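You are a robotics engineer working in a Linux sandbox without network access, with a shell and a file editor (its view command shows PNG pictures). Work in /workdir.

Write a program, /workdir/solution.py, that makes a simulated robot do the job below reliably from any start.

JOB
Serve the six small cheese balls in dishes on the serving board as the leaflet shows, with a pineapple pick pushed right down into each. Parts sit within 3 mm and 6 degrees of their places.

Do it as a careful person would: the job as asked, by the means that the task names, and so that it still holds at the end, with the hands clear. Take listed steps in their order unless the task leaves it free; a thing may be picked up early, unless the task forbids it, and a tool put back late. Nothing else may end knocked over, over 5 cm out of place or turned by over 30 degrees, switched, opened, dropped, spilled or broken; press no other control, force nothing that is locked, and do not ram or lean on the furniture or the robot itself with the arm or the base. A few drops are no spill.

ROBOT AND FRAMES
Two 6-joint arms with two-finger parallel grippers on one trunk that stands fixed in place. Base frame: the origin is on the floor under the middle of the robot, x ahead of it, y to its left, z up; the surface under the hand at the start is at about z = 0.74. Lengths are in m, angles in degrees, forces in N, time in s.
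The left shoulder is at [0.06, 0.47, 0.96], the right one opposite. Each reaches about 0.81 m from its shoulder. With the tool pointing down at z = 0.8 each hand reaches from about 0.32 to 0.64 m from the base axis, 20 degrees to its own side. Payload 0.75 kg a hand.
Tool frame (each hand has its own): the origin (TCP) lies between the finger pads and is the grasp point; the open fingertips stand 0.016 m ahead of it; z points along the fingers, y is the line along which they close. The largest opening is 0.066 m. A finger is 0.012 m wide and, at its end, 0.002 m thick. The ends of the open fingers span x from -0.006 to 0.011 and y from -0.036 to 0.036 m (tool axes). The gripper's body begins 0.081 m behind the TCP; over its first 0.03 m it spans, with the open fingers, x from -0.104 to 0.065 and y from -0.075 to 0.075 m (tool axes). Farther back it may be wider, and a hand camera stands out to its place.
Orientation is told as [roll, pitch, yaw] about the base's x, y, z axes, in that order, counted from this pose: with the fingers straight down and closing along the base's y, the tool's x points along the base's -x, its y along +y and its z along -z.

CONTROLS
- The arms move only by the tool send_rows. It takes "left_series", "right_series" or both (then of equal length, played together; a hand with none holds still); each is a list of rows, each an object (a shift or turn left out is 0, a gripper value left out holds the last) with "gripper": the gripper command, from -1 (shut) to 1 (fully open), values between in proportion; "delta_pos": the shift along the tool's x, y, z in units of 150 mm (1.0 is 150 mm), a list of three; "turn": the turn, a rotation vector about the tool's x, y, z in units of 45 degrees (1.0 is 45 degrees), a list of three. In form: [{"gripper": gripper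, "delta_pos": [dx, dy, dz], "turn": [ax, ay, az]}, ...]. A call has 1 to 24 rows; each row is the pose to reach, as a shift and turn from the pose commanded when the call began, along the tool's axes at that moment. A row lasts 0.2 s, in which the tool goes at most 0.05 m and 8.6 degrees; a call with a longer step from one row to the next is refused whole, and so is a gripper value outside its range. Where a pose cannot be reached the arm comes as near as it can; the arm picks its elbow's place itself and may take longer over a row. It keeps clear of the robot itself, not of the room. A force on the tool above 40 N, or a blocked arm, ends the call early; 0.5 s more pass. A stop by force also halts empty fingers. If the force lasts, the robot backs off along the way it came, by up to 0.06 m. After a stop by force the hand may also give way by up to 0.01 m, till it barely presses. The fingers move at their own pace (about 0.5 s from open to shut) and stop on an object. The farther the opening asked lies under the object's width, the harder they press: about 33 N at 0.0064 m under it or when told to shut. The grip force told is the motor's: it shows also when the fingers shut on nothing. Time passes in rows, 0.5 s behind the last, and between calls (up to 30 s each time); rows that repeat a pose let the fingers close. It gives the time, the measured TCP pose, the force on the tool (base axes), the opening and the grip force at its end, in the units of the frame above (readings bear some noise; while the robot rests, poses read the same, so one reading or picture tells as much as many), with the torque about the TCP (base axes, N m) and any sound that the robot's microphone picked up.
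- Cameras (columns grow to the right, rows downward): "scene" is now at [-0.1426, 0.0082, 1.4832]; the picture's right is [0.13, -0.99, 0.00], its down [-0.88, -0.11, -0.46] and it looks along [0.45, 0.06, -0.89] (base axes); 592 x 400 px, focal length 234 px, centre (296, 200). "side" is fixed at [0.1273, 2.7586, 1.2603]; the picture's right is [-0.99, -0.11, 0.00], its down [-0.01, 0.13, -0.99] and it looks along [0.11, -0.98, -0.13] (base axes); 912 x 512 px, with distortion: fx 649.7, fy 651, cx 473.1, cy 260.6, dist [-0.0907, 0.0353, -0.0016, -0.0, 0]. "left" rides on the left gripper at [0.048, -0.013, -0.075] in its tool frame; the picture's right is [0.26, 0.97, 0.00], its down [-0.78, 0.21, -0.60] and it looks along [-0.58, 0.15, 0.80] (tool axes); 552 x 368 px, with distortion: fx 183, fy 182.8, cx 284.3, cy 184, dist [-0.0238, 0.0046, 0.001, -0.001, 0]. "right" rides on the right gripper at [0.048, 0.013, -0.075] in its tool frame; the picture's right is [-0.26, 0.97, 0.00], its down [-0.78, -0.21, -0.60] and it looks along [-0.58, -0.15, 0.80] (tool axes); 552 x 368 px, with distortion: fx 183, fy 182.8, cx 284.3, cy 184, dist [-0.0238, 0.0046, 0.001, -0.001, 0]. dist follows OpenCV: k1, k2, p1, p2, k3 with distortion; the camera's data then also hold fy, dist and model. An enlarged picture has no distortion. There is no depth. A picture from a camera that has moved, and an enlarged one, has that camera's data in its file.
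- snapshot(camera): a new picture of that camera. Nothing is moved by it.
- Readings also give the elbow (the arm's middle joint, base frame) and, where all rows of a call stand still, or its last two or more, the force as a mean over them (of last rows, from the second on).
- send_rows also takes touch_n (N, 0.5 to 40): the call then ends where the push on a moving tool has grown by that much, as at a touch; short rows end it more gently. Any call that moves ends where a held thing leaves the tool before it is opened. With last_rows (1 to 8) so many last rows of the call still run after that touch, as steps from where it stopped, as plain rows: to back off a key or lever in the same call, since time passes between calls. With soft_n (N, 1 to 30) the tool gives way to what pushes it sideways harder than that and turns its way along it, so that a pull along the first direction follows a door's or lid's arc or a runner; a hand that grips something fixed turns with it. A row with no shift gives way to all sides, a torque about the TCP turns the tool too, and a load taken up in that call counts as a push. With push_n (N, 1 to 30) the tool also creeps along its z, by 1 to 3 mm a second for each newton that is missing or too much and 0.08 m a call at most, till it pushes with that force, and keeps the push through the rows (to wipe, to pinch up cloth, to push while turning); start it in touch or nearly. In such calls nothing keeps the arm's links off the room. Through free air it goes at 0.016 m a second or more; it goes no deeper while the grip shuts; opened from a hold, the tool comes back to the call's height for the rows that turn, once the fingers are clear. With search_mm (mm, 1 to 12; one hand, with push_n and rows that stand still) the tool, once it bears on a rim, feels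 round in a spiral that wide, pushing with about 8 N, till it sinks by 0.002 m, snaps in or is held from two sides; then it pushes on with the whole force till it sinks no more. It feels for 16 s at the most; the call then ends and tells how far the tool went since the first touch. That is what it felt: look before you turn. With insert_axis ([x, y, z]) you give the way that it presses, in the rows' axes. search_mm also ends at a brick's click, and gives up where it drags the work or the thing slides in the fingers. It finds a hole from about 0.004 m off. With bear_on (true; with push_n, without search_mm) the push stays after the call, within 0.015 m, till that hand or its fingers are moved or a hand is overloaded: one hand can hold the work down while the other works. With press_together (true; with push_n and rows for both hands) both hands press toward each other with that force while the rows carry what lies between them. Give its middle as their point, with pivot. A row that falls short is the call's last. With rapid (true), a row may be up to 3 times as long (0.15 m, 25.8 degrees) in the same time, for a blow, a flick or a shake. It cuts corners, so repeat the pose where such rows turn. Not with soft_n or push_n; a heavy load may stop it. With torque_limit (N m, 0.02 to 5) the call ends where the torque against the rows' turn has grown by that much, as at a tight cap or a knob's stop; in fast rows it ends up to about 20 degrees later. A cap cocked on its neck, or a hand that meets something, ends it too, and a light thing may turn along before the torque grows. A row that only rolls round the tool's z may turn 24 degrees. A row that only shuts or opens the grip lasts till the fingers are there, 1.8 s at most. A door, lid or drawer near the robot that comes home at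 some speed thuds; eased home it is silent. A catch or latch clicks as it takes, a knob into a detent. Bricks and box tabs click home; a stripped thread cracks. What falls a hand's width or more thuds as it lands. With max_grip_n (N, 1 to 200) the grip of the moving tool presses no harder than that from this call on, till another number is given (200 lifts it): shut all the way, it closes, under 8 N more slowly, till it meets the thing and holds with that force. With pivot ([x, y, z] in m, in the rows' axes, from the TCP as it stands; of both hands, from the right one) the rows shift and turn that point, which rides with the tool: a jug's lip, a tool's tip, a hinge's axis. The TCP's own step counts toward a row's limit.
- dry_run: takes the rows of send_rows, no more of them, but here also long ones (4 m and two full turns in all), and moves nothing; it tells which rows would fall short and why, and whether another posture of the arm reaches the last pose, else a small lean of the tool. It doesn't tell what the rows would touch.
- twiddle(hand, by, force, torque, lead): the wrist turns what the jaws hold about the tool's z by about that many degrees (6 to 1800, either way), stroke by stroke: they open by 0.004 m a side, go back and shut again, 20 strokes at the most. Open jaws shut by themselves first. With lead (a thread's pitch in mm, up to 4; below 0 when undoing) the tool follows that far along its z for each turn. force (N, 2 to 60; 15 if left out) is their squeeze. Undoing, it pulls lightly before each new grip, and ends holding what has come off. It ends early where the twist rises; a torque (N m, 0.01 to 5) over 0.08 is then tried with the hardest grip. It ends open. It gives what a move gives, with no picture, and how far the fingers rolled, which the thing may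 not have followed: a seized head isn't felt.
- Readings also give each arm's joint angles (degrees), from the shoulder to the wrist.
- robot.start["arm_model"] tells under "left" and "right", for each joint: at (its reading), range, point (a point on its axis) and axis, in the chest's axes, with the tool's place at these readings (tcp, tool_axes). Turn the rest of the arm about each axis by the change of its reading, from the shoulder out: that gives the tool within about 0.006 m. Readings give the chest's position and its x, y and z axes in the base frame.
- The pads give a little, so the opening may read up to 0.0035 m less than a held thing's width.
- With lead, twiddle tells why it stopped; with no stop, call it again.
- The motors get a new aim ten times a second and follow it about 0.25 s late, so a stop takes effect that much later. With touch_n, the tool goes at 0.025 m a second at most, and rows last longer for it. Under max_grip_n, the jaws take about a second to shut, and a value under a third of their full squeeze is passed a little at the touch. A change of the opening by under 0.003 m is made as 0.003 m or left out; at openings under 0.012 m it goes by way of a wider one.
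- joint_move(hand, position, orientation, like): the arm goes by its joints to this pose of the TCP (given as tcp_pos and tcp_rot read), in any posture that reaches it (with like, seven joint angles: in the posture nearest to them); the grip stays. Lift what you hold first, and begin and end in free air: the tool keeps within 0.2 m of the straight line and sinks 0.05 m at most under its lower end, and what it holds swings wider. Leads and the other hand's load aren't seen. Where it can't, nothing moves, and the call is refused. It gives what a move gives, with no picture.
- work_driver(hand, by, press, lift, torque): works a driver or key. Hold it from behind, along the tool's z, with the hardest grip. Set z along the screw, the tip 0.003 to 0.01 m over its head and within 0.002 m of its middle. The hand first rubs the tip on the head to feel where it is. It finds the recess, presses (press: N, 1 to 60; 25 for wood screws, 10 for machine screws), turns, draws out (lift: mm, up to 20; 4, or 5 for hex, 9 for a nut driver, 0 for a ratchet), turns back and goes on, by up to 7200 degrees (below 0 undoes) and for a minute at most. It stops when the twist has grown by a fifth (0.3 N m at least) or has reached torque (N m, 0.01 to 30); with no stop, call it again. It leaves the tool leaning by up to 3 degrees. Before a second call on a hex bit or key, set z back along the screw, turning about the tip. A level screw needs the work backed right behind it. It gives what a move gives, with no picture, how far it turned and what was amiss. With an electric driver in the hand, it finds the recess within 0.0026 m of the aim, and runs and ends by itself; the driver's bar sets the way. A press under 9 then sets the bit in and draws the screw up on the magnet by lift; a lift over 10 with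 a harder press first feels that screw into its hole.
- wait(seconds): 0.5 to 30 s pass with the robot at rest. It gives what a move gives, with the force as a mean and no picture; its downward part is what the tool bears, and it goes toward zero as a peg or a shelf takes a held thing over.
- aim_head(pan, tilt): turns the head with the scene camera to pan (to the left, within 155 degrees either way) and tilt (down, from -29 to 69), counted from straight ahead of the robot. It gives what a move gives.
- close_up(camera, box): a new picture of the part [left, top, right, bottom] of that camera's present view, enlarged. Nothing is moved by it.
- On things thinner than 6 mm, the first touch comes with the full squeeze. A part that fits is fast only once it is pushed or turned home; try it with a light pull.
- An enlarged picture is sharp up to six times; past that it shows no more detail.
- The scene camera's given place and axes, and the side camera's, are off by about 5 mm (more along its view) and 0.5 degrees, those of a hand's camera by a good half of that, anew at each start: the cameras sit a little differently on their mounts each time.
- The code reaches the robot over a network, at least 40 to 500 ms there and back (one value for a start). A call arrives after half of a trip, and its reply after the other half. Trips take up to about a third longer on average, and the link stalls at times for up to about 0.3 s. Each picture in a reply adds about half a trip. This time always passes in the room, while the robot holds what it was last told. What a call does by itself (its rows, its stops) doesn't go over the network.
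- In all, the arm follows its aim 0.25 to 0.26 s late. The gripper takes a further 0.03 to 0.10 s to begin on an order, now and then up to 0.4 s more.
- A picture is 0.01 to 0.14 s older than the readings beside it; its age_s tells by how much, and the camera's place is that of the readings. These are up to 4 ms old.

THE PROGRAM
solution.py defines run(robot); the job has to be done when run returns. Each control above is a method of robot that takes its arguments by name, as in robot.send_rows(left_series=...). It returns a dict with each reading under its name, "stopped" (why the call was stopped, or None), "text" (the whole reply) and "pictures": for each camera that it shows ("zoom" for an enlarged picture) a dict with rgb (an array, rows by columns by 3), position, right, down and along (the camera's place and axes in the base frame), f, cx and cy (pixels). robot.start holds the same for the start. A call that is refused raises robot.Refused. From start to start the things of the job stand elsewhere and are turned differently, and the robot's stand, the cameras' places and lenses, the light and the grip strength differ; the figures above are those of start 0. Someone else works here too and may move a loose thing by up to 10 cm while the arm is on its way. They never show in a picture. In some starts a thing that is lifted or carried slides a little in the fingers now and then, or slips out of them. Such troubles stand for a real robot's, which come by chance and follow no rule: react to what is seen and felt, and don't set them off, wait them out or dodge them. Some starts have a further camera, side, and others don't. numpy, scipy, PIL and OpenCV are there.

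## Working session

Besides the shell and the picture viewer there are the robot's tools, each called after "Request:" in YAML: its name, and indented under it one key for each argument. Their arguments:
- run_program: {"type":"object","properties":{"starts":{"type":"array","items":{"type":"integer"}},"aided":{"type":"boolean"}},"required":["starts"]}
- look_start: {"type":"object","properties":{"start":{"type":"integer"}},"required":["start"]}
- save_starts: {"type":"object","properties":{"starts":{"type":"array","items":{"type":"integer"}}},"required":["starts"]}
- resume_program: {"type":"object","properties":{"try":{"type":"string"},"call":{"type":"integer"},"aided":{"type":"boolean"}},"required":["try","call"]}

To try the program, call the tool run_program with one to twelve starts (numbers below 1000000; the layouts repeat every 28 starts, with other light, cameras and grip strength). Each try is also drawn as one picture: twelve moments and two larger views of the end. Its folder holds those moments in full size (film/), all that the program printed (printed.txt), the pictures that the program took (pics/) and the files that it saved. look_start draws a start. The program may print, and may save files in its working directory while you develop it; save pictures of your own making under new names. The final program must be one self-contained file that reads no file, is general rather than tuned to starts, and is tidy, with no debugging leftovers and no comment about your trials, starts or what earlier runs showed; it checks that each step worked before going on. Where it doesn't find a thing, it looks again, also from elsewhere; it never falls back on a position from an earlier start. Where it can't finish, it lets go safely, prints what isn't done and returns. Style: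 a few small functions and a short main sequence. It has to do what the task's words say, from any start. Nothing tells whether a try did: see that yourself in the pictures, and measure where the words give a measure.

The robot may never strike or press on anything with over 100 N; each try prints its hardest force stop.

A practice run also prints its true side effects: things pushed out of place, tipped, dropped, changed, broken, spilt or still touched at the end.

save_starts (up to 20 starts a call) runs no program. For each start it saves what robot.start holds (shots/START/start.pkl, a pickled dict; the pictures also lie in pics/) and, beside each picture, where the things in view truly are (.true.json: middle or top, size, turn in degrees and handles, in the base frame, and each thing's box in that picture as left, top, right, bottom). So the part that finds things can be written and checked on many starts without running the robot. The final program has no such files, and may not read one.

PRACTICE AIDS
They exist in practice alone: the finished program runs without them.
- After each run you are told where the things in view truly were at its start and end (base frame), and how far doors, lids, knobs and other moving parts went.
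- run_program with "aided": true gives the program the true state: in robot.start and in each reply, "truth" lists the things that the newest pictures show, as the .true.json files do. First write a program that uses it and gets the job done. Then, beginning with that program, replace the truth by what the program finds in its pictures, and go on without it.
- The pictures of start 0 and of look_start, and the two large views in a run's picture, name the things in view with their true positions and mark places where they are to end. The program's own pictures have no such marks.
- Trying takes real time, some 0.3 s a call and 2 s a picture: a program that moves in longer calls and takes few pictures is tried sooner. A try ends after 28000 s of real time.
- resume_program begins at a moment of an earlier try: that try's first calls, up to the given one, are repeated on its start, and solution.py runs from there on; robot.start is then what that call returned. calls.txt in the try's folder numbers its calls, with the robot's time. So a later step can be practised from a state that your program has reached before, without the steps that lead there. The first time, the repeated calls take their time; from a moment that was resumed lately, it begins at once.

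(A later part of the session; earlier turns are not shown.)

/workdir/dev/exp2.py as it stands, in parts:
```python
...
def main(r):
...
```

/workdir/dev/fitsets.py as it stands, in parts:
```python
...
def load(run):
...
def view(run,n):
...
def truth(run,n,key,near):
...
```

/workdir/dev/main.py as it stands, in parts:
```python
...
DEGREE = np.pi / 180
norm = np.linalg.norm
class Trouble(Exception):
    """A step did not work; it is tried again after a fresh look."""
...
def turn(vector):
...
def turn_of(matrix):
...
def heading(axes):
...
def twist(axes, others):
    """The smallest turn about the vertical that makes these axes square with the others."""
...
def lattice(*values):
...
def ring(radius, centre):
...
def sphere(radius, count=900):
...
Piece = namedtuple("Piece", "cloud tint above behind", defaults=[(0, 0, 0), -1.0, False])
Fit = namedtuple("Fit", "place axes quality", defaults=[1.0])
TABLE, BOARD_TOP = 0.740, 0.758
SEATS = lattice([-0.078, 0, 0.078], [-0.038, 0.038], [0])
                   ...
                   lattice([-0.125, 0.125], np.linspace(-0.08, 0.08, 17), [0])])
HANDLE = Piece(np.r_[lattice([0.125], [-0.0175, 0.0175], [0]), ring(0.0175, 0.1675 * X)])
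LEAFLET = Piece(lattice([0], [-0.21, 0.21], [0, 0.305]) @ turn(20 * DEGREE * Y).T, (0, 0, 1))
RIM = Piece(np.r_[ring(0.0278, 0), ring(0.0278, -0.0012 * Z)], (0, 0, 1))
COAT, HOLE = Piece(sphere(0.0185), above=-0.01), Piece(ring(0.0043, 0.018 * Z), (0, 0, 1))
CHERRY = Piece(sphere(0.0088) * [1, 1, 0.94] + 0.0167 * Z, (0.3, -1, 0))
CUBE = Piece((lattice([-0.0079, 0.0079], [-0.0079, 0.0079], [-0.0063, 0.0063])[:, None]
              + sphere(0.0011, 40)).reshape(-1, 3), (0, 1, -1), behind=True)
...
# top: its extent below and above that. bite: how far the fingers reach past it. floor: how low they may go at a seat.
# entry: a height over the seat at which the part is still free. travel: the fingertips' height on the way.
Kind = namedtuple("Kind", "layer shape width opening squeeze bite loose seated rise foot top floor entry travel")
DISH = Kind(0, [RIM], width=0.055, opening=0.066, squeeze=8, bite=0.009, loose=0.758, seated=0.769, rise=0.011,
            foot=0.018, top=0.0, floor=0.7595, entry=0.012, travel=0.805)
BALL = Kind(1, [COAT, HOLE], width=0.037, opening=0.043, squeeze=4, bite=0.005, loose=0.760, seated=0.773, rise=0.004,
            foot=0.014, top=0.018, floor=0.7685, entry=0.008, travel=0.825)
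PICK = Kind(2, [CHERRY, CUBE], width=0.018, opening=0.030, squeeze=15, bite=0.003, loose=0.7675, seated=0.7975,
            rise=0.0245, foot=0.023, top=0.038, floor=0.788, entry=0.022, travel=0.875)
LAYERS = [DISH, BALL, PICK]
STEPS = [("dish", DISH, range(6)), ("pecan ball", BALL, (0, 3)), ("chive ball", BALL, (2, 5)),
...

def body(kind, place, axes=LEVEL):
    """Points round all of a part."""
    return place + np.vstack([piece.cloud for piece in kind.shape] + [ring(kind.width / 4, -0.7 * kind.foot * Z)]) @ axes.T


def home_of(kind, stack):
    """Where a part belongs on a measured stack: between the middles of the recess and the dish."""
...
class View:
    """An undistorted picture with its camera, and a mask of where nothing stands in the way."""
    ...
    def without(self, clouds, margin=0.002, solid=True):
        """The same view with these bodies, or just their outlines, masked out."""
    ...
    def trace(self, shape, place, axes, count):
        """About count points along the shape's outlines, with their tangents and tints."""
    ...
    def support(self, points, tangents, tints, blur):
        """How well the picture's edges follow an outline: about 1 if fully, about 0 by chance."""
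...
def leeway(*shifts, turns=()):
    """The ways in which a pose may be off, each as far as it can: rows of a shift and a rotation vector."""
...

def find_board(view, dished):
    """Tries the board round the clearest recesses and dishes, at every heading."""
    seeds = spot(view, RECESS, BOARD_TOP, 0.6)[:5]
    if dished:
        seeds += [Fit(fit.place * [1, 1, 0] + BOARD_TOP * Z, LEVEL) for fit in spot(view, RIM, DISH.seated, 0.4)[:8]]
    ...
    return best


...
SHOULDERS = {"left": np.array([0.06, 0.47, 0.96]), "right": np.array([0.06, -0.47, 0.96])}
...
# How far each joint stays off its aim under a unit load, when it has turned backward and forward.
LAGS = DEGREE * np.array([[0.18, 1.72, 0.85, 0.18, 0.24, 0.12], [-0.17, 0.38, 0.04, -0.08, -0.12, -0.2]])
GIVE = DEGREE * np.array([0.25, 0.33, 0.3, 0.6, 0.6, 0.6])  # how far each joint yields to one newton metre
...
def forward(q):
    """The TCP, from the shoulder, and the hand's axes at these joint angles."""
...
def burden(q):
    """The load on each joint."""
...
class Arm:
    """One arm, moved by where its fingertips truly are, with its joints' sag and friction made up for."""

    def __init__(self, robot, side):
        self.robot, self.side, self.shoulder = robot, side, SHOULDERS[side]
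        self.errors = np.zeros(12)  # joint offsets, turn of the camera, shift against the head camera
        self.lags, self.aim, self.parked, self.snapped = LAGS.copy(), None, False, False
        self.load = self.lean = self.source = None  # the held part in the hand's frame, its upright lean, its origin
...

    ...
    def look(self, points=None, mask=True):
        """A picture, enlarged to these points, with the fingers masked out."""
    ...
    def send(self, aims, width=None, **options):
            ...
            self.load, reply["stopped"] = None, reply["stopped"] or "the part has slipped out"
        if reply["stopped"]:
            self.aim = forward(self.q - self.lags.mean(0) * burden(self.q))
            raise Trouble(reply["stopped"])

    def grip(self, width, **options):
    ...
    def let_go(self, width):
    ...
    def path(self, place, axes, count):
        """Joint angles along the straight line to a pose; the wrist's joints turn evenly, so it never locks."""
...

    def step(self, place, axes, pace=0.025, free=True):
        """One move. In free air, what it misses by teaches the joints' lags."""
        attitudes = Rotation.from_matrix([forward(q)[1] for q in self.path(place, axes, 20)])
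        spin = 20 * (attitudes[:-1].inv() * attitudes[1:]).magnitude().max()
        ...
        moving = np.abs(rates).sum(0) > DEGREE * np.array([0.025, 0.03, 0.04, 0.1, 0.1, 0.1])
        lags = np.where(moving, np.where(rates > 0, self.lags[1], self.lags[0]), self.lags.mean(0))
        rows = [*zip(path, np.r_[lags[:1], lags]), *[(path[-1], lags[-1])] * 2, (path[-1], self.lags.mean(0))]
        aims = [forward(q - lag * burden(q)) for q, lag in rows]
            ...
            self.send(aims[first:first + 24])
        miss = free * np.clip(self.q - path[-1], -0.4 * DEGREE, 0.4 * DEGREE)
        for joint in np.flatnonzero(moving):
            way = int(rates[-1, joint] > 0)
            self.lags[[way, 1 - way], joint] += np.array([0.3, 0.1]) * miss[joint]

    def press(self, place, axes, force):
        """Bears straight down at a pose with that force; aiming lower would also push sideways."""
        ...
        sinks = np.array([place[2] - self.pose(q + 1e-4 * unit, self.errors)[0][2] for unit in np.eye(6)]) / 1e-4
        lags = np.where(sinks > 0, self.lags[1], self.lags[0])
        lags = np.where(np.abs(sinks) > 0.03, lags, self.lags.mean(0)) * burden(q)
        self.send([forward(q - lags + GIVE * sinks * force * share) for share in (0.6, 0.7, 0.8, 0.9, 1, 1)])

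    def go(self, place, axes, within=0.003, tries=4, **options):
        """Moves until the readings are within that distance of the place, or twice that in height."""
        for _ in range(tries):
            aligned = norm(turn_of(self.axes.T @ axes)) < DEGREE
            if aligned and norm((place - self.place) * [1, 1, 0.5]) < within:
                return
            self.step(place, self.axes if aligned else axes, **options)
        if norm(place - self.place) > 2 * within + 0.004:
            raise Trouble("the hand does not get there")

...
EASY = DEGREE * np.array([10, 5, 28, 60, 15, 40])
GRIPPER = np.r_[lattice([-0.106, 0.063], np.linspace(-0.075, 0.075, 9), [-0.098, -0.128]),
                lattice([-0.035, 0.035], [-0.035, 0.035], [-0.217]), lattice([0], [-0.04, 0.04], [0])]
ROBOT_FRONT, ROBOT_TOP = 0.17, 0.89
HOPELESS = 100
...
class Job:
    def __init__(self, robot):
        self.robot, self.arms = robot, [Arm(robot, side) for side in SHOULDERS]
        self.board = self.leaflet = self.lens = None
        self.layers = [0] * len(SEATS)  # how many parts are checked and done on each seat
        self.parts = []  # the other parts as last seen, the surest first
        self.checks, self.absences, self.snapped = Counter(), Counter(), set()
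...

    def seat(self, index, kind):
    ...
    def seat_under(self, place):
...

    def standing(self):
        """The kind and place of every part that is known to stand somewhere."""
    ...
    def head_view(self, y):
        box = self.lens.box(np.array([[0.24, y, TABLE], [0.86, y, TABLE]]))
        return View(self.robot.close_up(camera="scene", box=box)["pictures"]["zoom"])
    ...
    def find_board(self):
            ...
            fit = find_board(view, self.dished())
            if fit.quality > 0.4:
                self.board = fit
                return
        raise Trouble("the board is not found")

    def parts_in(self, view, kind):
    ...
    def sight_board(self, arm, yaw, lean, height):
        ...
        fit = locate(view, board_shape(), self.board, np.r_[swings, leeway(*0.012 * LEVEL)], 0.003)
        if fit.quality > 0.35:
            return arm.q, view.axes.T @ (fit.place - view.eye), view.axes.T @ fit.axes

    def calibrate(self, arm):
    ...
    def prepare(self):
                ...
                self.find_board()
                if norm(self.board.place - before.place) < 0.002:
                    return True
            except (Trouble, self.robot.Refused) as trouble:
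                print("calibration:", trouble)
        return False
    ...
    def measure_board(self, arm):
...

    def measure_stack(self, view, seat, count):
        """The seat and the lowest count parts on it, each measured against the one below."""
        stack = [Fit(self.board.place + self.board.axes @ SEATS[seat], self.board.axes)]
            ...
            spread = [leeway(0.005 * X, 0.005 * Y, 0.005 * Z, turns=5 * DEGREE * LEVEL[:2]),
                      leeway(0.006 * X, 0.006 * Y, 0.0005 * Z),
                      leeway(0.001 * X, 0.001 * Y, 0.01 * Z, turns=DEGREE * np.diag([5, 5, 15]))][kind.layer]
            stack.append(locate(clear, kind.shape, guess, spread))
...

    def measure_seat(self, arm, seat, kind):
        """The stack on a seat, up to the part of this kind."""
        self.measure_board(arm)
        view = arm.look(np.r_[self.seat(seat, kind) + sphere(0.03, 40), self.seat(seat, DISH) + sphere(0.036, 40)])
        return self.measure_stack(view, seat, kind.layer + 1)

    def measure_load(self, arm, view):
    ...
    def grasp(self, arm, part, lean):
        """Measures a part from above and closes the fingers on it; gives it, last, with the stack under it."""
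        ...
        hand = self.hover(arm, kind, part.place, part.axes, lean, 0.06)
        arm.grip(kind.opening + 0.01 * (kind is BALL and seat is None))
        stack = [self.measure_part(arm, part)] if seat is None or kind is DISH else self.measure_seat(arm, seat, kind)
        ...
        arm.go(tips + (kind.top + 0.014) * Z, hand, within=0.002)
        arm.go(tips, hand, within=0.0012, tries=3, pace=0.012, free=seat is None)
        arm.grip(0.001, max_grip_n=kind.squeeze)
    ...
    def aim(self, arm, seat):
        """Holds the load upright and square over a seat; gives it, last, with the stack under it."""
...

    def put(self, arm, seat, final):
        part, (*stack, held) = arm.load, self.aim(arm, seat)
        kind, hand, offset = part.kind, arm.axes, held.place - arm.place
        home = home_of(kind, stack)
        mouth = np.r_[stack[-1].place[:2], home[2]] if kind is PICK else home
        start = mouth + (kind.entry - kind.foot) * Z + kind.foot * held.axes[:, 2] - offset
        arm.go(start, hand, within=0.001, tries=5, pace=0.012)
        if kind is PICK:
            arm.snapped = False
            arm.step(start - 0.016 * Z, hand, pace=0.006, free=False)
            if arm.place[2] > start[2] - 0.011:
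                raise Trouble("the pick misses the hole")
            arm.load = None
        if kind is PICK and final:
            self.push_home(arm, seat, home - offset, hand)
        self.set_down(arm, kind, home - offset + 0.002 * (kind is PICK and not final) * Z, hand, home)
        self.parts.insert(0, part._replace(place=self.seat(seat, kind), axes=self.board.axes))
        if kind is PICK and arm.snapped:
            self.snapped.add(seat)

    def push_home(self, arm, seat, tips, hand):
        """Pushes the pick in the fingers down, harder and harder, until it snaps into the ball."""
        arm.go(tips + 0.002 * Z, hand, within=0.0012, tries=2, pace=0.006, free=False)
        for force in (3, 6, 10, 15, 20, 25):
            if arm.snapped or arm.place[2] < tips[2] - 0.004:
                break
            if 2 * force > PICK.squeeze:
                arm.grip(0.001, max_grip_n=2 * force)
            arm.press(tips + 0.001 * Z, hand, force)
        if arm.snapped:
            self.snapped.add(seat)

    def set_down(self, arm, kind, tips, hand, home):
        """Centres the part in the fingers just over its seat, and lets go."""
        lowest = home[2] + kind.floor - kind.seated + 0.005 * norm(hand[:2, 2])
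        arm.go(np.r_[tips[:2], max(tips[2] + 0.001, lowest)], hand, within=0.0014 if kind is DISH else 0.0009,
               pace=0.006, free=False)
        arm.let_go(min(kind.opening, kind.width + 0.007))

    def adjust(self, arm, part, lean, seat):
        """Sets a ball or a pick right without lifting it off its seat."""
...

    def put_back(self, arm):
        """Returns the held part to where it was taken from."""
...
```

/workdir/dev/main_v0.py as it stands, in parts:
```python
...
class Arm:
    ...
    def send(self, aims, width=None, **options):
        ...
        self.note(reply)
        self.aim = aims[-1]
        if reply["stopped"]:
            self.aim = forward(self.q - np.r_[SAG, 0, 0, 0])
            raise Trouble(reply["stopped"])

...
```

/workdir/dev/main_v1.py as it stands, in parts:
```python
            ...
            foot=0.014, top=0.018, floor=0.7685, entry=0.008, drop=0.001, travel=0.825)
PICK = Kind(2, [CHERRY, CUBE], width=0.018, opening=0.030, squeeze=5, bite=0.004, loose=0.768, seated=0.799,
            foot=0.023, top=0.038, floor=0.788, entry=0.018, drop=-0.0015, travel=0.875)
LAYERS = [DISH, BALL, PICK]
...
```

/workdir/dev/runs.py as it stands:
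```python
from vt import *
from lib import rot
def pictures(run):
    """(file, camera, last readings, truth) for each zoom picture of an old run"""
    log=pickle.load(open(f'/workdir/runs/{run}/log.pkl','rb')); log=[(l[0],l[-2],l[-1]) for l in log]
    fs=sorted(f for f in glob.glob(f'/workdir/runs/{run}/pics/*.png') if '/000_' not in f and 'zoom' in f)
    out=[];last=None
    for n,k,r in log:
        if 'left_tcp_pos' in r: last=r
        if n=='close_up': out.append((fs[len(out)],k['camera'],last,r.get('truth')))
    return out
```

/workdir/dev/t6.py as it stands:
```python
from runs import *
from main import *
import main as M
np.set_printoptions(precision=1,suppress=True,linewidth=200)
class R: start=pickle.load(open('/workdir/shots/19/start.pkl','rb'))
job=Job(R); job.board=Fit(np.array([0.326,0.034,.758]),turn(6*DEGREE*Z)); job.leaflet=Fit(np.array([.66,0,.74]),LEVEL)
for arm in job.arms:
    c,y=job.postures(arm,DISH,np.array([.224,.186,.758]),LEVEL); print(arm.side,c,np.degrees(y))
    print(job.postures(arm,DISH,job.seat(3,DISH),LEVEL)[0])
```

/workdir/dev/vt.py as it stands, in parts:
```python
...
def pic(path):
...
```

```bash
cd /workdir; cp dev/main.py dev/main_v2.py; python3 - <<'E'
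s=open('dev/main.py').read()
def rep(a,b,n=1):
    global s
    assert s.count(a)==n,(a,s.count(a))
    s=s.replace(a,b)
# kinds
rep('''# entry: a height over the seat at which the part is still free. travel: the fingertips' height on the way.
Kind = namedtuple("Kind", "layer shape width opening squeeze bite loose seated rise foot top floor entry travel")
DISH = Kind(0, [RIM], width=0.055, opening=0.066, squeeze=8, bite=0.009, loose=0.758, seated=0.769, rise=0.011,
            foot=0.018, top=0.0, floor=0.7595, entry=0.012, travel=0.805)
BALL = Kind(1, [COAT, HOLE], width=0.037, opening=0.043, squeeze=4, bite=0.005, loose=0.760, seated=0.773, rise=0.004,
            foot=0.014, top=0.018, floor=0.7685, entry=0.008, travel=0.825)
PICK = Kind(2, [CHERRY, CUBE], width=0.018, opening=0.030, squeeze=15, bite=0.003, loose=0.7675, seated=0.7975,
            rise=0.0245, foot=0.023, top=0.038, floor=0.788, entry=0.022, travel=0.875)
''','''# entry: a height over the seat at which the part is still free. travel: the fingertips' height on the way.
Kind = namedtuple("Kind", "layer shape width opening release squeeze bite loose seated rise foot top floor entry travel")
DISH = Kind(0, [RIM], width=0.055, opening=0.066, release=0.066, squeeze=8, bite=0.009, loose=0.758, seated=0.769,
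            rise=0.011, foot=0.018, top=0.0, floor=0.7595, entry=0.012, travel=0.805)
BALL = Kind(1, [COAT, HOLE], width=0.037, opening=0.048, release=0.041, squeeze=4, bite=0.003, loose=0.760, seated=0.773,
            rise=0.004, foot=0.014, top=0.018, floor=0.7695, entry=0.008, travel=0.825)
PICK = Kind(2, [CHERRY, CUBE], width=0.018, opening=0.034, release=0.034, squeeze=15, bite=0.003, loose=0.7675,
            seated=0.7975, rise=0.0245, foot=0.023, top=0.038, floor=0.788, entry=0.022, travel=0.875)
''')
# handle
rep('''HANDLE = Piece(np.r_[lattice([0.125], [-0.0175, 0.0175], [0]), ring(0.0175, 0.1675 * X)])''',
    '''HANDLE = Piece(np.r_[lattice([0.131], [-0.0175, 0.0175], [0]), ring(0.0175, 0.1675 * X)])''')
rep('''def body(kind, place, axes=LEVEL):''','''def about_face(fit):
    return fit._replace(axes=fit.axes * [-1, -1, 1])


def body(kind, place, axes=LEVEL):''')
rep('''def find_board(view, dished):''','''def handle_vote(view, board):
    """Above nil if the picture shows the handle at the board's head rather than at its foot."""
    head, foot = (view.support(*view.trace([HANDLE], fit.place, fit.axes, 60), 1.5) for fit in (board, about_face(board)))
    return head - foot


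def find_board(view, dished):''')
rep('''        self.board = self.leaflet = self.lens = None
''','''        self.board = self.leaflet = self.lens = None
        self.handle_votes = 0.0
''')
rep('''            if fit.quality > 0.4:
                self.board = fit
                return
''','''            if fit.quality > 0.4:
                ahead = fit.axes[:, 0] @ self.board.axes[:, 0] if self.board else handle_vote(view, fit)
                self.board = fit if ahead > 0 else about_face(fit)
                return
''')
rep('''        if fit.quality > 0.35:
            return arm.q, view''','''        if fit.quality > 0.35:
            self.handle_votes += handle_vote(view, fit)
            return arm.q, view''')
rep('''                if norm(self.board.place - before.place) < 0.002:
                    return True
''','''                if norm(self.board.place - before.place) < 0.002:
                    self.board = self.board if self.handle_votes > 0 else about_face(self.board)
                    return True
''')
# lags
rep('''LAGS = DEGREE * np.array([[0.18, 1.72, 0.85, 0.18, 0.24, 0.12], [-0.17, 0.38, 0.04, -0.08, -0.12, -0.2]])''',
    '''LAGS = DEGREE * np.array([[0.17, 1.77, 0.70, 0.17, 0.25, 0.14], [-0.18, 0.28, 0.07, -0.16, -0.12, -0.15]])
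SAG = LAGS.mean(0)''')
rep('''        self.lags, self.aim, self.parked, self.snapped = LAGS.copy(), None, False, False''',
    '''        self.aim, self.parked, self.snapped = None, False, False''')
rep('''        if reply["stopped"]:
            self.aim = forward(self.q - self.lags.mean(0) * burden(self.q))
            raise Trouble(reply["stopped"])
''','''        if reply["stopped"] or "out of reach" in reply["text"]:
            self.aim = forward(self.q - SAG * burden(self.q))
            raise Trouble(reply["stopped"] or "the hand cannot go there")
''')
rep('''    def step(self, place, axes, pace=0.025, free=True):
        """One move. In free air, what it misses by teaches the joints' lags."""
''','''    def step(self, place, axes, pace=0.025):
        """One move, each joint aimed ahead by its lag."""
''')
rep('''        lags = np.where(moving, np.where(rates > 0, self.lags[1], self.lags[0]), self.lags.mean(0))
        rows = [*zip(path, np.r_[lags[:1], lags]), *[(path[-1], lags[-1])] * 2, (path[-1], self.lags.mean(0))]''',
'''        lags = np.where(moving, np.where(rates > 0, LAGS[1], LAGS[0]), SAG)
        rows = [*zip(path, np.r_[lags[:1], lags]), *[(path[-1], lags[-1])] * 2, (path[-1], SAG)]''')
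rep('''        miss = free * np.clip(self.q - path[-1], -0.4 * DEGREE, 0.4 * DEGREE)
        for joint in np.flatnonzero(moving):
            way = int(rates[-1, joint] > 0)
            self.lags[[way, 1 - way], joint] += np.array([0.3, 0.1]) * miss[joint]
''','')
rep('''        lags = np.where(sinks > 0, self.lags[1], self.lags[0])
        lags = np.where(np.abs(sinks) > 0.03, lags, self.lags.mean(0)) * burden(q)
''','''        lags = np.where(np.abs(sinks) > 0.03, np.where(sinks > 0, LAGS[1], LAGS[0]), SAG) * burden(q)
''')
rep('''    def go(self, place, axes, within=0.003, tries=4, **options):
        """Moves until the readings are within that distance of the place, or twice that in height."""
        for _ in range(tries):
            aligned = norm(turn_of(self.axes.T @ axes)) < DEGREE
            if aligned and norm((place - self.place) * [1, 1, 0.5]) < within:
                return
            self.step(place, self.axes if aligned else axes, **options)
''','''    def go(self, place, axes, within=0.003, tries=4, pace=0.025):
        """Moves until the readings are within that distance of the place."""
        lead = np.zeros(3)
        for _ in range(tries):
            aligned = norm(turn_of(self.axes.T @ axes)) < DEGREE
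            if aligned and norm((place - self.place) * [1, 1, 0.7]) < within:
                return
            self.step(place + lead, self.axes if aligned else axes, pace)
            lead = np.clip(lead + 0.4 * (place - self.place), -0.003, 0.003)
''')
rep('''GRIPPER = np.r_[lattice([-0.106, 0.063], np.linspace(-0.075, 0.075, 9), [-0.098, -0.128]),''',
    '''GRIPPER = np.r_[lattice(np.linspace(-0.106, 0.063, 5), np.linspace(-0.075, 0.075, 7), [-0.098, -0.128]),''')
rep('ROBOT_FRONT, ROBOT_TOP = 0.17, 0.89','ROBOT_FRONT, ROBOT_TOP = 0.183, 0.895')
rep('np.array([[0.24, y, TABLE], [0.86, y, TABLE]])','np.array([[0.22, y, TABLE], [0.86, y, TABLE]])')
s=s.replace(', free=seat is None','').replace(', free=False','').replace(''',
               pace=0.006)
        arm.let_go(min''',''', pace=0.006)
        arm.let_go(min''')
open('dev/main.py','w').write(s)
E
grep -n "free" dev/main.py; cat > dev/t7.py <<'E'
from fitsets import *
import re,sys
np.set_printoptions(suppress=True,precision=2,linewidth=170)
cases=[]
for run in ['019_start2','019_start5','019_start8']:
    log,fits,files=load(run)
    checks={int(m[1]) for m in re.finditer(r'\[(\d+) \S+ \S+\] check misfit (\S+)',open(f'/workdir/runs/{run}/out.txt').read())}
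    board=None; by={}
    for f in fits:
        if f[1]=='board': board=f[-1]
        by.setdefault(f[0],[]).append((f,board))
    for n in sorted(checks):
        F={f[1]:f for f,b in by[n]}
        if 'coat+' in F: cases.append((run,n,M.Fit(*by[n][0][1]),F,view(run,n)))
class J(M.Job):
    def __init__(s): s.absences=M.Counter(); s.layers=[0]*6
def trial(label):
    E=[];Q=[];PK=[]
    for run,n,b,F,v in cases:
        j=J(); j.board=b; k=M.norm(b.place+M.SEATS@b.axes.T-F['rim'][-1][0],axis=1).argmin()
        st=j.measure_stack(v,k,3 if 'cherry+' in F else 2)
        td,tl=(np.array(truth(run,n,key,st[1].place)['centre']) for key in ('dish','ball'))
        fw=-v.axes[:2,1]/M.norm(v.axes[:2,1]); B=np.array([fw,[-fw[1],fw[0]]])
        E.append(np.r_[B@((st[2].place-st[1].place)-(tl-td))[:2],(st[2].place-st[1].place)[2],(st[1].place-st[0].place)[2]]*1e3); Q.append(st[2].quality)
        if len(st)>3: PK.append(np.r_[B@((st[3].place-st[1].place)-(tl-td))[:2],(st[3].place-st[1].place)[2]]*1e3)
    print(label,'ball',np.mean(E,0),np.std(E,0),'q',np.mean(Q).round(3),'pick',np.mean(PK,0),np.std(PK,0))
if __name__=='__main__':
  trial('base')
  B0,P0=M.BALL,M.PICK
  for rise,hz,r in ((0.0048,0.018,0.0185),(0.0048,0.0175,0.0185),(0.0044,0.0178,0.0185),(0.0048,0.0175,0.0182),(0.004,0.0185,0.0185)):
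    M.COAT=M.Piece(M.sphere(r),above=-0.01); M.HOLE=M.Piece(M.ring(0.0043,hz*M.Z),(0,0,1))
    M.BALL=B0._replace(rise=rise,seated=0.769+rise,shape=[M.COAT,M.HOLE]); M.PICK=P0._replace(rise=0.0285-rise); M.LAYERS[1:]=[M.BALL,M.PICK]
    trial((rise,hz,r))
E
cd dev; time python3 t7.py
```

```text
91:# entry: a height over the seat at which the part is still free. travel: the fingertips' height on the way.
631:        free = [k for k, count in enumerate(self.layers) if count == kind.layer and k not in taken]
634:                for arm in self.arms for k in set(free) | set(waiting)}
644:                     if origin == seat or seat in free and origin not in staying]
649:                      for via in free if via != seat and seat in free}
base ball [-0.59  0.07  4.02 10.83] [0.54 0.62 0.02 0.4 ] q 0.668 pick [-0.32  0.06 29.56] [0.5  0.59 0.65]
(0.0048, 0.018, 0.0185) ball [-0.16  0.07  4.82 10.83] [0.58 0.57 0.03 0.4 ] q 0.677 pick [-0.04  0.08 30.  ] [0.64 0.61 0.96]
(0.0048, 0.0175, 0.0185) ball [-0.19  0.07  4.82 10.83] [0.55 0.57 0.03 0.4 ] q 0.686 pick [-0.04  0.08 30.  ] [0.64 0.61 0.96]
(0.0044, 0.0178, 0.0185) ball [-0.38  0.08  4.42 10.82] [0.58 0.56 0.03 0.41] q 0.678 pick [-0.17  0.07 29.79] [0.62 0.59 0.83]Traceback (most recent call last):
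  File "/workdir/dev/t7.py", line 33, in <module>
    trial((rise,hz,r))
    ~~~~~^^^^^^^^^^^^^
  File "/workdir/dev/t7.py", line 21, in trial
    st=j.measure_stack(v,k,3 if 'cherry+' in F else 2)
  File "/workdir/dev/main.py", line 815, in measure_stack
    raise Trouble("a part does not show on its seat")
main.Trouble: a part does not show on its seat

real	1m7.379s
user	1m4.503s
sys	0m5.339s
```

```bash
cd /workdir; python3 - <<'E'
s=open('dev/main.py').read()
def rep(a,b,n=1):
    global s
    assert s.count(a)==n,(a,s.count(a))
    s=s.replace(a,b)
rep('ring(0.0043, 0.018 * Z)','ring(0.0043, 0.0175 * Z)')
rep('''bite=0.003, loose=0.760, seated=0.773,
            rise=0.004, foot=0.014, top=0.018,''','''bite=0.003, loose=0.761, seated=0.774,
            rise=0.005, foot=0.015, top=0.018,''')
rep('''loose=0.7675,
            seated=0.7975, rise=0.0245,''','''loose=0.768,
            seated=0.798, rise=0.024,''')
rep('''    def measure_stack(self, view, seat, count):
        """The seat and the lowest count parts on it, each measured against the one below."""''',
'''    def measure_stack(self, view, seat, count, lifted=0.0005):
        """The seat and the lowest count parts on it, each measured against the one below."""''')
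rep('leeway(0.006 * X, 0.006 * Y, 0.0005 * Z),','leeway(0.006 * X, 0.006 * Y, lifted * Z),')
rep('leeway(0.001 * X, 0.001 * Y, 0.01 * Z, turns=DEGREE','leeway(0.002 * X, 0.002 * Y, 0.01 * Z, turns=DEGREE')
rep('''    def measure_seat(self, arm, seat, kind):
        """The stack on a seat, up to the part of this kind."""
        self.measure_board(arm)
        view = arm.look(np.r_[self.seat(seat, kind) + sphere(0.03, 40), self.seat(seat, DISH) + sphere(0.036, 40)])
        return self.measure_stack(view, seat, kind.layer + 1)
''','''    def look_at(self, arm, seat, kind):
        return arm.look(np.r_[self.seat(seat, kind) + sphere(0.03, 40), self.seat(seat, DISH) + sphere(0.036, 40)])

    def measure_seat(self, arm, seat, kind):
        """The stack on a seat, up to the part of this kind."""
        self.measure_board(arm)
        return self.measure_stack(self.look_at(arm, seat, kind), seat, kind.layer + 1)
''')
a=s.index('    def put(self, arm, seat, final):'); b=s.index('    def put_back(self, arm):')
s=s[:a]+'''    def put(self, arm, seat, final):
        """Lowers the held part onto a seat; a pick is pushed home only on its final one."""
        part, (*stack, held) = arm.load, self.aim(arm, seat)
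        kind, hand, offset = part.kind, arm.axes, held.place - arm.place
        home = home_of(kind, stack)
        mouth = np.r_[stack[-1].place[:2], home[2]] if kind is PICK else home
        start = mouth + (kind.entry - kind.foot) * Z + kind.foot * held.axes[:, 2] - offset
        arm.go(start, hand, within=0.0016 if kind is BALL else 0.0011, tries=5, pace=0.012)
        if kind is PICK:
            arm.step(start - 0.016 * Z, hand, pace=0.006)
            if arm.place[2] > start[2] - 0.011:
                raise Trouble("the pick misses the hole")
            arm.load = None
        if final:
            self.finish(arm, kind, seat, stack, home - offset, hand)
        else:
            arm.go(mouth - offset + 0.002 * Z, hand, within=0.0015, pace=0.006)
        arm.let_go(kind.release)
        self.parts.insert(0, part._replace(place=self.seat(seat, kind), axes=self.board.axes))

    def push_home(self, arm, seat, tips, hand):
        """Pushes the pick in the fingers down, harder and harder, until it snaps into the ball."""
        snaps = arm.snaps
        arm.go(tips + 0.002 * Z, hand, within=0.0012, tries=2, pace=0.006)
        for force in (3, 6, 10, 15, 20, 25):
            if arm.snaps > snaps or arm.place[2] < tips[2] - 0.004:
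                break
            if 2 * force > PICK.squeeze:
                arm.grip(0.001, max_grip_n=2 * force)
            arm.press(tips + 0.001 * Z, hand, force)
        arm.step(tips + 0.001 * Z, hand, pace=0.006)

    def finish(self, arm, kind, seat, stack, tips, hand):
        """Brings the part in the fingers home; its ball is centred by a last look from there."""
        if kind is PICK and seat not in self.snapped:
            self.push_home(arm, seat, tips, hand)
        lowest = DISH.floor + 0.005 * norm(hand[:2, 2])
        arm.go(np.r_[tips[:2], max(tips[2] + 0.001, lowest)], hand, within=0.0014, pace=0.006)
        for _ in range(3 * (kind is not DISH)):
            view = self.look_at(arm, seat, kind).without([body(PICK, self.seat(seat, PICK))] * (kind is PICK), 0.004)
            _, dish, ball = self.measure_stack(view, seat, 2, lifted=0.004)
            miss = home_of(BALL, stack[:2]) - stack[1].place + dish.place - ball.place + 0.0007 * Z
            if norm(miss * [1, 1, 0.7]) < 0.0012:
                break
            arm.go(arm.place + miss, hand, within=0.0008, tries=3, pace=0.006)

    def adjust(self, arm, part, lean, seat):
        """Sets a ball or a pick right without lifting it off its seat."""
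        *stack, held = self.grasp(arm, part, lean)
        spin = turn((part.kind is PICK) * twist(held.axes, self.board.axes) * Z)
        tips = home_of(part.kind, stack) - spin @ (held.place - arm.place)
        self.finish(arm, part.kind, seat, stack, tips, spin @ arm.axes)
        arm.let_go(part.kind.release)

'''+s[b:]
rep("arm.grip(kind.opening + 0.01 * (kind is BALL and seat is None))","arm.grip(kind.opening)")
open('dev/main.py','w').write(s)
E
grep -n "snap" dev/main.py
```

```text
405:        self.aim, self.parked, self.snapped = None, False, False
452:        self.aim, self.snapped = aims[-1], self.snapped or "snap" in (reply.get("heard") or "")
580:        self.checks, self.absences, self.snapped = Counter(), Counter(), set()
632:        staying = self.snapped | {k for k, layer in self.checks if layer == kind.layer}
924:        """Pushes the pick in the fingers down, harder and harder, until it snaps into the ball."""
925:        snaps = arm.snaps
928:            if arm.snaps > snaps or arm.place[2] < tips[2] - 0.004:
937:        if kind is PICK and seat not in self.snapped:
976:        if misfit < min(0.6 + 0.1 * tries, 1) and (kind is not PICK or seat in self.snapped or tries > 2):
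```

```bash
cd /workdir; python3 - <<'E'
s=open('dev/main.py').read()
def rep(a,b,n=1):
    global s
    assert s.count(a)==n,(a,s.count(a))
    s=s.replace(a,b)
rep('''    def __init__(self, robot, side):
        self.robot, self.side, self.shoulder = robot, side, SHOULDERS[side]''','''    def __init__(self, robot, side, on_snap):
        self.robot, self.side, self.shoulder, self.on_snap = robot, side, SHOULDERS[side], on_snap''')
rep("self.aim, self.parked, self.snapped = None, False, False","self.aim, self.parked = None, False")
rep('''        self.aim, self.snapped = aims[-1], self.snapped or "snap" in (reply.get("heard") or "")
''','''        self.aim = aims[-1]
        if "snap" in (reply.get("heard") or ""):
            self.on_snap(self.place)
''')
rep("[Arm(robot, side) for side in SHOULDERS]","[Arm(robot, side, self.note_snap) for side in SHOULDERS]")
rep('''    def standing(self):''','''    def note_snap(self, place):
        self.snapped |= {self.seat_under(place)} - {None}

    def standing(self):''')
rep("        snaps = arm.snaps\n","")
rep("if arm.snaps > snaps or arm.place[2]","if seat in self.snapped or arm.place[2]")
open('dev/main.py','w').write(s)
E
cd dev; python3 t6.py; sed -n 1,20p vt.py; cat > t8.py <<'E'
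from fitsets import *
for run in ['019_start19','019_start2','019_start5','019_start8']:
    log,fits,files=load(run)
    print(run,[round(float(M.handle_vote(view(run,f[0]),M.Fit(*f[-1]))),2) for f in fits if f[1]=='board' and f[0]<70])
    n=[i for i in files if log[i-1][1]['camera']=='scene'][1]
    v=M.View(pic(files[n])); b=M.find_board(v,[]); print(np.degrees(M.heading(b.axes)),b.quality,M.handle_vote(v,b))
E
python3 t8.py; python3 layouts.py | cut -c1-110
```

```text
left [  5.1   5.8 108.8 113.6 120.  127.7 132.9 128.2 119.6 112.8 108.5 107.2 106.5   7.1   9.2] [   0.    0.    0.    0.    0.    0.  -90. -150. -150. -150. -150. -150. -140. -140. -150.]
[4.4 3.4 2.6 1.8 1.2 0.7 0.4 0.1 0.1 0.2 0.4 0.7 1.1 1.8 3. ]
right [492.7 589.  589.  592.4 598.8 607.9 605.3 600.5 598.7 146.6 128.8 125.1 122.  117.6 115.9] [ -4.  -4.  -4.  -4.  -4.  -4. 166. 166. 156.  86. 106. 106. 116. 116. 116.]
[484.2 463.2 446.6 431.2 427.3   1.9   0.4   0.1   0.    0.    0.2   0.6   0.9   1.5   2.3]
import sys,glob,json,pickle,time
sys.path.insert(0,'/workdir/dev')
import numpy as np, cv2
np.set_printoptions(suppress=True,precision=2,linewidth=170)
def pic(path):
    c=json.load(open(path[:-4]+'.json')); c['rgb']=cv2.imread(path)[:,:,::-1].copy(); return c
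def draw(view,items,scale=2):
    im=cv2.resize(np.clip(view.rgb*(0.6+0.4*view.clear[...,None]),0,255).astype(np.uint8),None,fx=scale,fy=scale,interpolation=cv2.INTER_CUBIC)
    for shape,fit in items:
        P=view.trace(shape,fit.place,fit.axes,160 if len(shape)>3 else 60)[0]
        for u in (view.pixels(P)+.5)*scale-.5:
            if abs(u).max()<1e4: cv2.circle(im,(int(u[0]*16),int(u[1]*16)),14,(0,255,255),-1,cv2.LINE_AA,4)
    return im
def sheet(ims,cols,out='/workdir/pics/m.png'):
    h=max(i.shape[0] for i in ims); w=max(i.shape[1] for i in ims); rows=(len(ims)+cols-1)//cols
    M=np.zeros((rows*h,cols*w,3),np.uint8)
    for k,i in enumerate(ims): M[k//cols*h:k//cols*h+i.shape[0],k%cols*w:k%cols*w+i.shape[1]]=i
    cv2.imwrite(out,M[...,::-1])
019_start19 [-0.5, -0.8, -0.51, -0.58, -0.71, -0.64, -0.59, -0.58, -0.56, -0.41, -0.53, -0.17, -0.15]
-173.38401477688956 0.84638584 -0.50749457
019_start2 [0.55, 0.6, 0.56, 0.11, 0.36, 0.18, 0.53, 0.63, 0.69, 0.42, 0.32, 0.17, 0.15]
-0.31673921143406275 0.8537954 0.7413682
0 B [0.34 0.06] -96.0 D 26,33 31,24 40,24 44,36 54,13 65,32 | balls 6 [ 0.34 -0.31] | picks 3 [ 0.49 -0.27] []
1 B [0.43 0.05] -90.0 D 28,8 29,33 41,22 44,30 56,27 57,11 | balls 6 [ 0.35 -0.27] | picks 3 [ 0.56 -0.21] []
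2 B [0.42 0.07] 0.0 D 28,37 28,21 40,29 40,44 50,42 59,21 | balls 6 [ 0.36 -0.27] | picks 3 [ 0.55 -0.16] []
3 B [0.4  0.07] 24.0 D 30,31 35,39 43,26 46,35 47,45 65,25 | balls 6 [ 0.33 -0.27] | picks 3 [ 0.56 -0.25] []
4 B [0.41 0.06] -88.0 D 30,33 32,23 37,48 44,22 52,32 67,36 | balls 6 [ 0.36 -0.28] | picks 3 [ 0.56 -0.19] []
5 B [0.45 0.07] -170.0 D 27,39 32,29 40,24 49,48 54,28 54,36 | balls 6 [ 0.36 -0.22] | picks 3 [ 0.53 -0.18] [
6 B [0.45 0.01] 152.0 D 29,41 30,32 38,23 45,40 49,25 57,36 | balls 6 [ 0.37 -0.23] | picks 3 [ 0.53 -0.24] []
7 B [0.38 0.  ] -90.0 D 22,18 27,28 31,18 44,36 44,25 52,13 | balls 6 [ 0.29 -0.35] | picks 3 [ 0.49 -0.28] []
8 B [0.48 0.07] -34.0 D 41,28 42,41 51,30 52,41 62,32 74,29 | balls 6 [ 0.45 -0.28] | picks 3 [ 0.64 -0.2 ] []
9 B [0.38 0.06] -101.0 D 26,46 30,30 36,40 41,25 49,38 72,29 | balls 6 [ 0.33 -0.3 ] | picks 3 [ 0.6  -0.21] [
10 B [0.4  0.01] 17.0 D 27,37 28,26 40,37 44,22 56,22 57,44 | balls 6 [ 0.33 -0.25] | picks 3 [ 0.51 -0.21] []
11 B [0.38 0.05] -93.0 D 31,26 35,45 44,47 46,24 48,36 60,29 | balls 6 [ 0.33 -0.31] | picks 3 [ 0.48 -0.25] [
12 B [0.4  0.04] 6.0 D 26,40 37,36 38,49 38,21 48,25 51,34 | balls 6 [ 0.35 -0.22] | picks 3 [ 0.59 -0.22] []
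13 B [0.5  0.05] -26.0 D 40,27 50,32 55,42 58,23 60,32 71,32 | balls 6 [ 0.45 -0.27] | picks 3 [ 0.64 -0.23] [
14 B [0.34 0.01] -9.0 D 27,32 28,24 38,36 39,17 51,22 51,34 | balls 6 [ 0.3  -0.24] | picks 3 [ 0.46 -0.2 ] []
15 B [0.38 0.04] -9.0 D 29,28 35,40 43,25 46,39 59,33 64,21 | balls 6 [ 0.32 -0.31] | picks 3 [ 0.52 -0.21] []
16 B [0.38 0.03] 22.0 D 25,45 29,26 39,51 39,38 45,21 56,24 | balls 6 [ 0.31 -0.32] | picks 3 [ 0.53 -0.2 ] []
17 B [0.43 0.07] -126.0 D 29,35 31,27 41,43 41,32 50,43 51,30 | balls 6 [ 0.35 -0.32] | picks 3 [ 0.55 -0.21] 
18 B [0.39 0.05] 32.0 D 24,35 34,27 37,42 43,30 58,38 62,27 | balls 6 [ 0.33 -0.24] | picks 3 [ 0.54 -0.18] []
19 B [0.33 0.03] 6.0 D 22,18 26,31 35,34 41,19 49,39 49,21 | balls 6 [ 0.35 -0.34] | picks 3 [ 0.5  -0.22] []
20 B [0.51 0.03] 133.0 D 36,43 37,33 50,29 57,39 59,30 77,36 | balls 6 [ 0.4  -0.28] | picks 3 [ 0.59 -0.26] [
21 B [0.41 0.02] -15.0 D 27,34 29,20 38,43 43,23 56,21 62,35 | balls 6 [ 0.37 -0.26] | picks 3 [ 0.56 -0.2 ] [
22 B [0.42 0.08] -169.0 D 24,44 26,25 31,35 34,23 41,35 43,50 | balls 6 [ 0.31 -0.23] | picks 3 [ 0.46 -0.21] 
23 B [0.43 0.03] 175.0 D 29,18 31,45 36,31 44,19 55,21 60,39 | balls 6 [ 0.32 -0.28] | picks 3 [ 0.52 -0.26] [
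24 B [0.45 0.06] -148.0 D 26,42 36,24 39,39 46,28 52,38 55,24 | balls 6 [ 0.36 -0.24] | picks 3 [ 0.54 -0.22] 
25 B [0.35 0.04] -97.0 D 21,23 27,37 31,23 39,39 49,23 50,33 | balls 6 [ 0.34 -0.33] | picks 3 [ 0.59 -0.2 ] [
26 B [0.38 0.02] -179.0 D 21,18 23,40 32,23 34,39 46,20 49,38 | balls 6 [ 0.31 -0.33] | picks 3 [ 0.49 -0.15] 
27 B [0.39 0.02] 2.0 D 29,34 34,18 46,35 46,19 54,27 56,39 | balls 6 [ 0.33 -0.21] | picks 3 [ 0.49 -0.16] []
{('pineapple pick', (0.018, 0.018, 0.061)), ('pecan cheese ball', (0.037, 0.037, 0.032)), ('paprika cheese balTraceback (most recent call last):
  File "/workdir/dev/t8.py", line 4, in <module>
    print(run,[round(float(M.handle_vote(view(run,f[0]),M.Fit(*f[-1]))),2) for f in fits if f[1]=='board' and f[0]<70])
                           ~~~~~~~~~~~~~^^^^^^^^^^^^^^^^^^^^^^^^^^^^^^
  File "/workdir/dev/main.py", line 335, in handle_vote
    head, foot = (view.support(*view.trace([HANDLE], fit.place, fit.axes, 60), 1.5) for fit in (board, about_face(board)))
    ^^^^^^^^^^
  File "/workdir/dev/main.py", line 335, in <genexpr>
    head, foot = (view.support(*view.trace([HANDLE], fit.place, fit.axes, 60), 1.5) for fit in (board, about_face(board)))
                                ~~~~~~~~~~^^^^^^^^^^^^^^^^^^^^^^^^^^^^^^^^^^^
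  File "/workdir/dev/main.py", line 192, in trace
    raise Trouble("the camera looks elsewhere")
main.Trouble: the camera looks elsewhere
```

```bash
cd /workdir; python3 - <<'E'
s=open('dev/main.py').read()
def rep(a,b,n=1):
    global s
    assert s.count(a)==n,(a,s.count(a))
    s=s.replace(a,b)
rep('lattice([0.131], [-0.0175','lattice([0.125], [-0.0175')
rep('''    head, foot = (view.support(*view.trace([HANDLE], fit.place, fit.axes, 60), 1.5) for fit in (board, about_face(board)))
''','''    sides = lattice(np.linspace(0.13, 0.17, 15), [-0.0175, 0.0175], [0]) @ board.axes.T
    tangents = np.tile(1e-4 * board.axes[:, 0], (len(sides), 1))
    head, foot = (view.support(board.place + way * sides, tangents, 0 * tangents, 1.5) for way in (1, -1))
''')
open('dev/main.py','w').write(s)
E
cd dev; python3 t8.py
```

```text
019_start19 [-0.56, -1.25, -0.72, -0.72, -0.94, -0.8, -0.55, -0.74, -0.77, -0.5, -0.48, -0.55, -0.25]
-173.37610735745986 0.84522504 -0.47649607
019_start2 [0.64, 0.78, 0.74, 0.36, 0.6, 0.44, 0.56, 0.72, 1.15, 0.54, 0.73, 0.4, 0.76]
-0.32851953493040326 0.8628987 1.1306021
019_start5 [0.58, 0.79, 0.69, -0.09, 1.12, 0.76, 0.73, 0.6, 1.25, 0.45, 1.48, 0.75, 0.45]
-170.10705865492258 0.83639055 1.3972312
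019_start8 [0.7, 0.68, 0.33, 0.8, 0.83, 0.39, 1.14, 0.69, 1.48, 0.86, 0.87, 0.4, 0.41]
-33.66004939170383 0.90692234 1.137557
```

```bash
cd /workdir; python3 -m pyflakes dev/main.py 2>&1 | head; python3 -c "
import ast,sys;ast.parse(open('dev/main.py').read())"; grep -n "lags\b\|arm.snapped\|set_down" dev/main.py dev/harness.py; cat solution.py; awk 'length>120' dev/main.py | wc -l
```

```text
python3.13: No module named pyflakes
dev/main.py:487:        lags = np.where(moving, np.where(rates > 0, LAGS[1], LAGS[0]), SAG)
dev/main.py:488:        rows = [*zip(path, np.r_[lags[:1], lags]), *[(path[-1], lags[-1])] * 2, (path[-1], SAG)]
dev/main.py:498:        lags = np.where(np.abs(sinks) > 0.03, np.where(sinks > 0, LAGS[1], LAGS[0]), SAG) * burden(q)
dev/main.py:499:        self.send([forward(q - lags + GIVE * sinks * force * share) for share in (0.6, 0.7, 0.8, 0.9, 1, 1)])
import sys; sys.path.insert(0,'/workdir/dev')
import harness
def run(robot): harness.run(robot)
7
```

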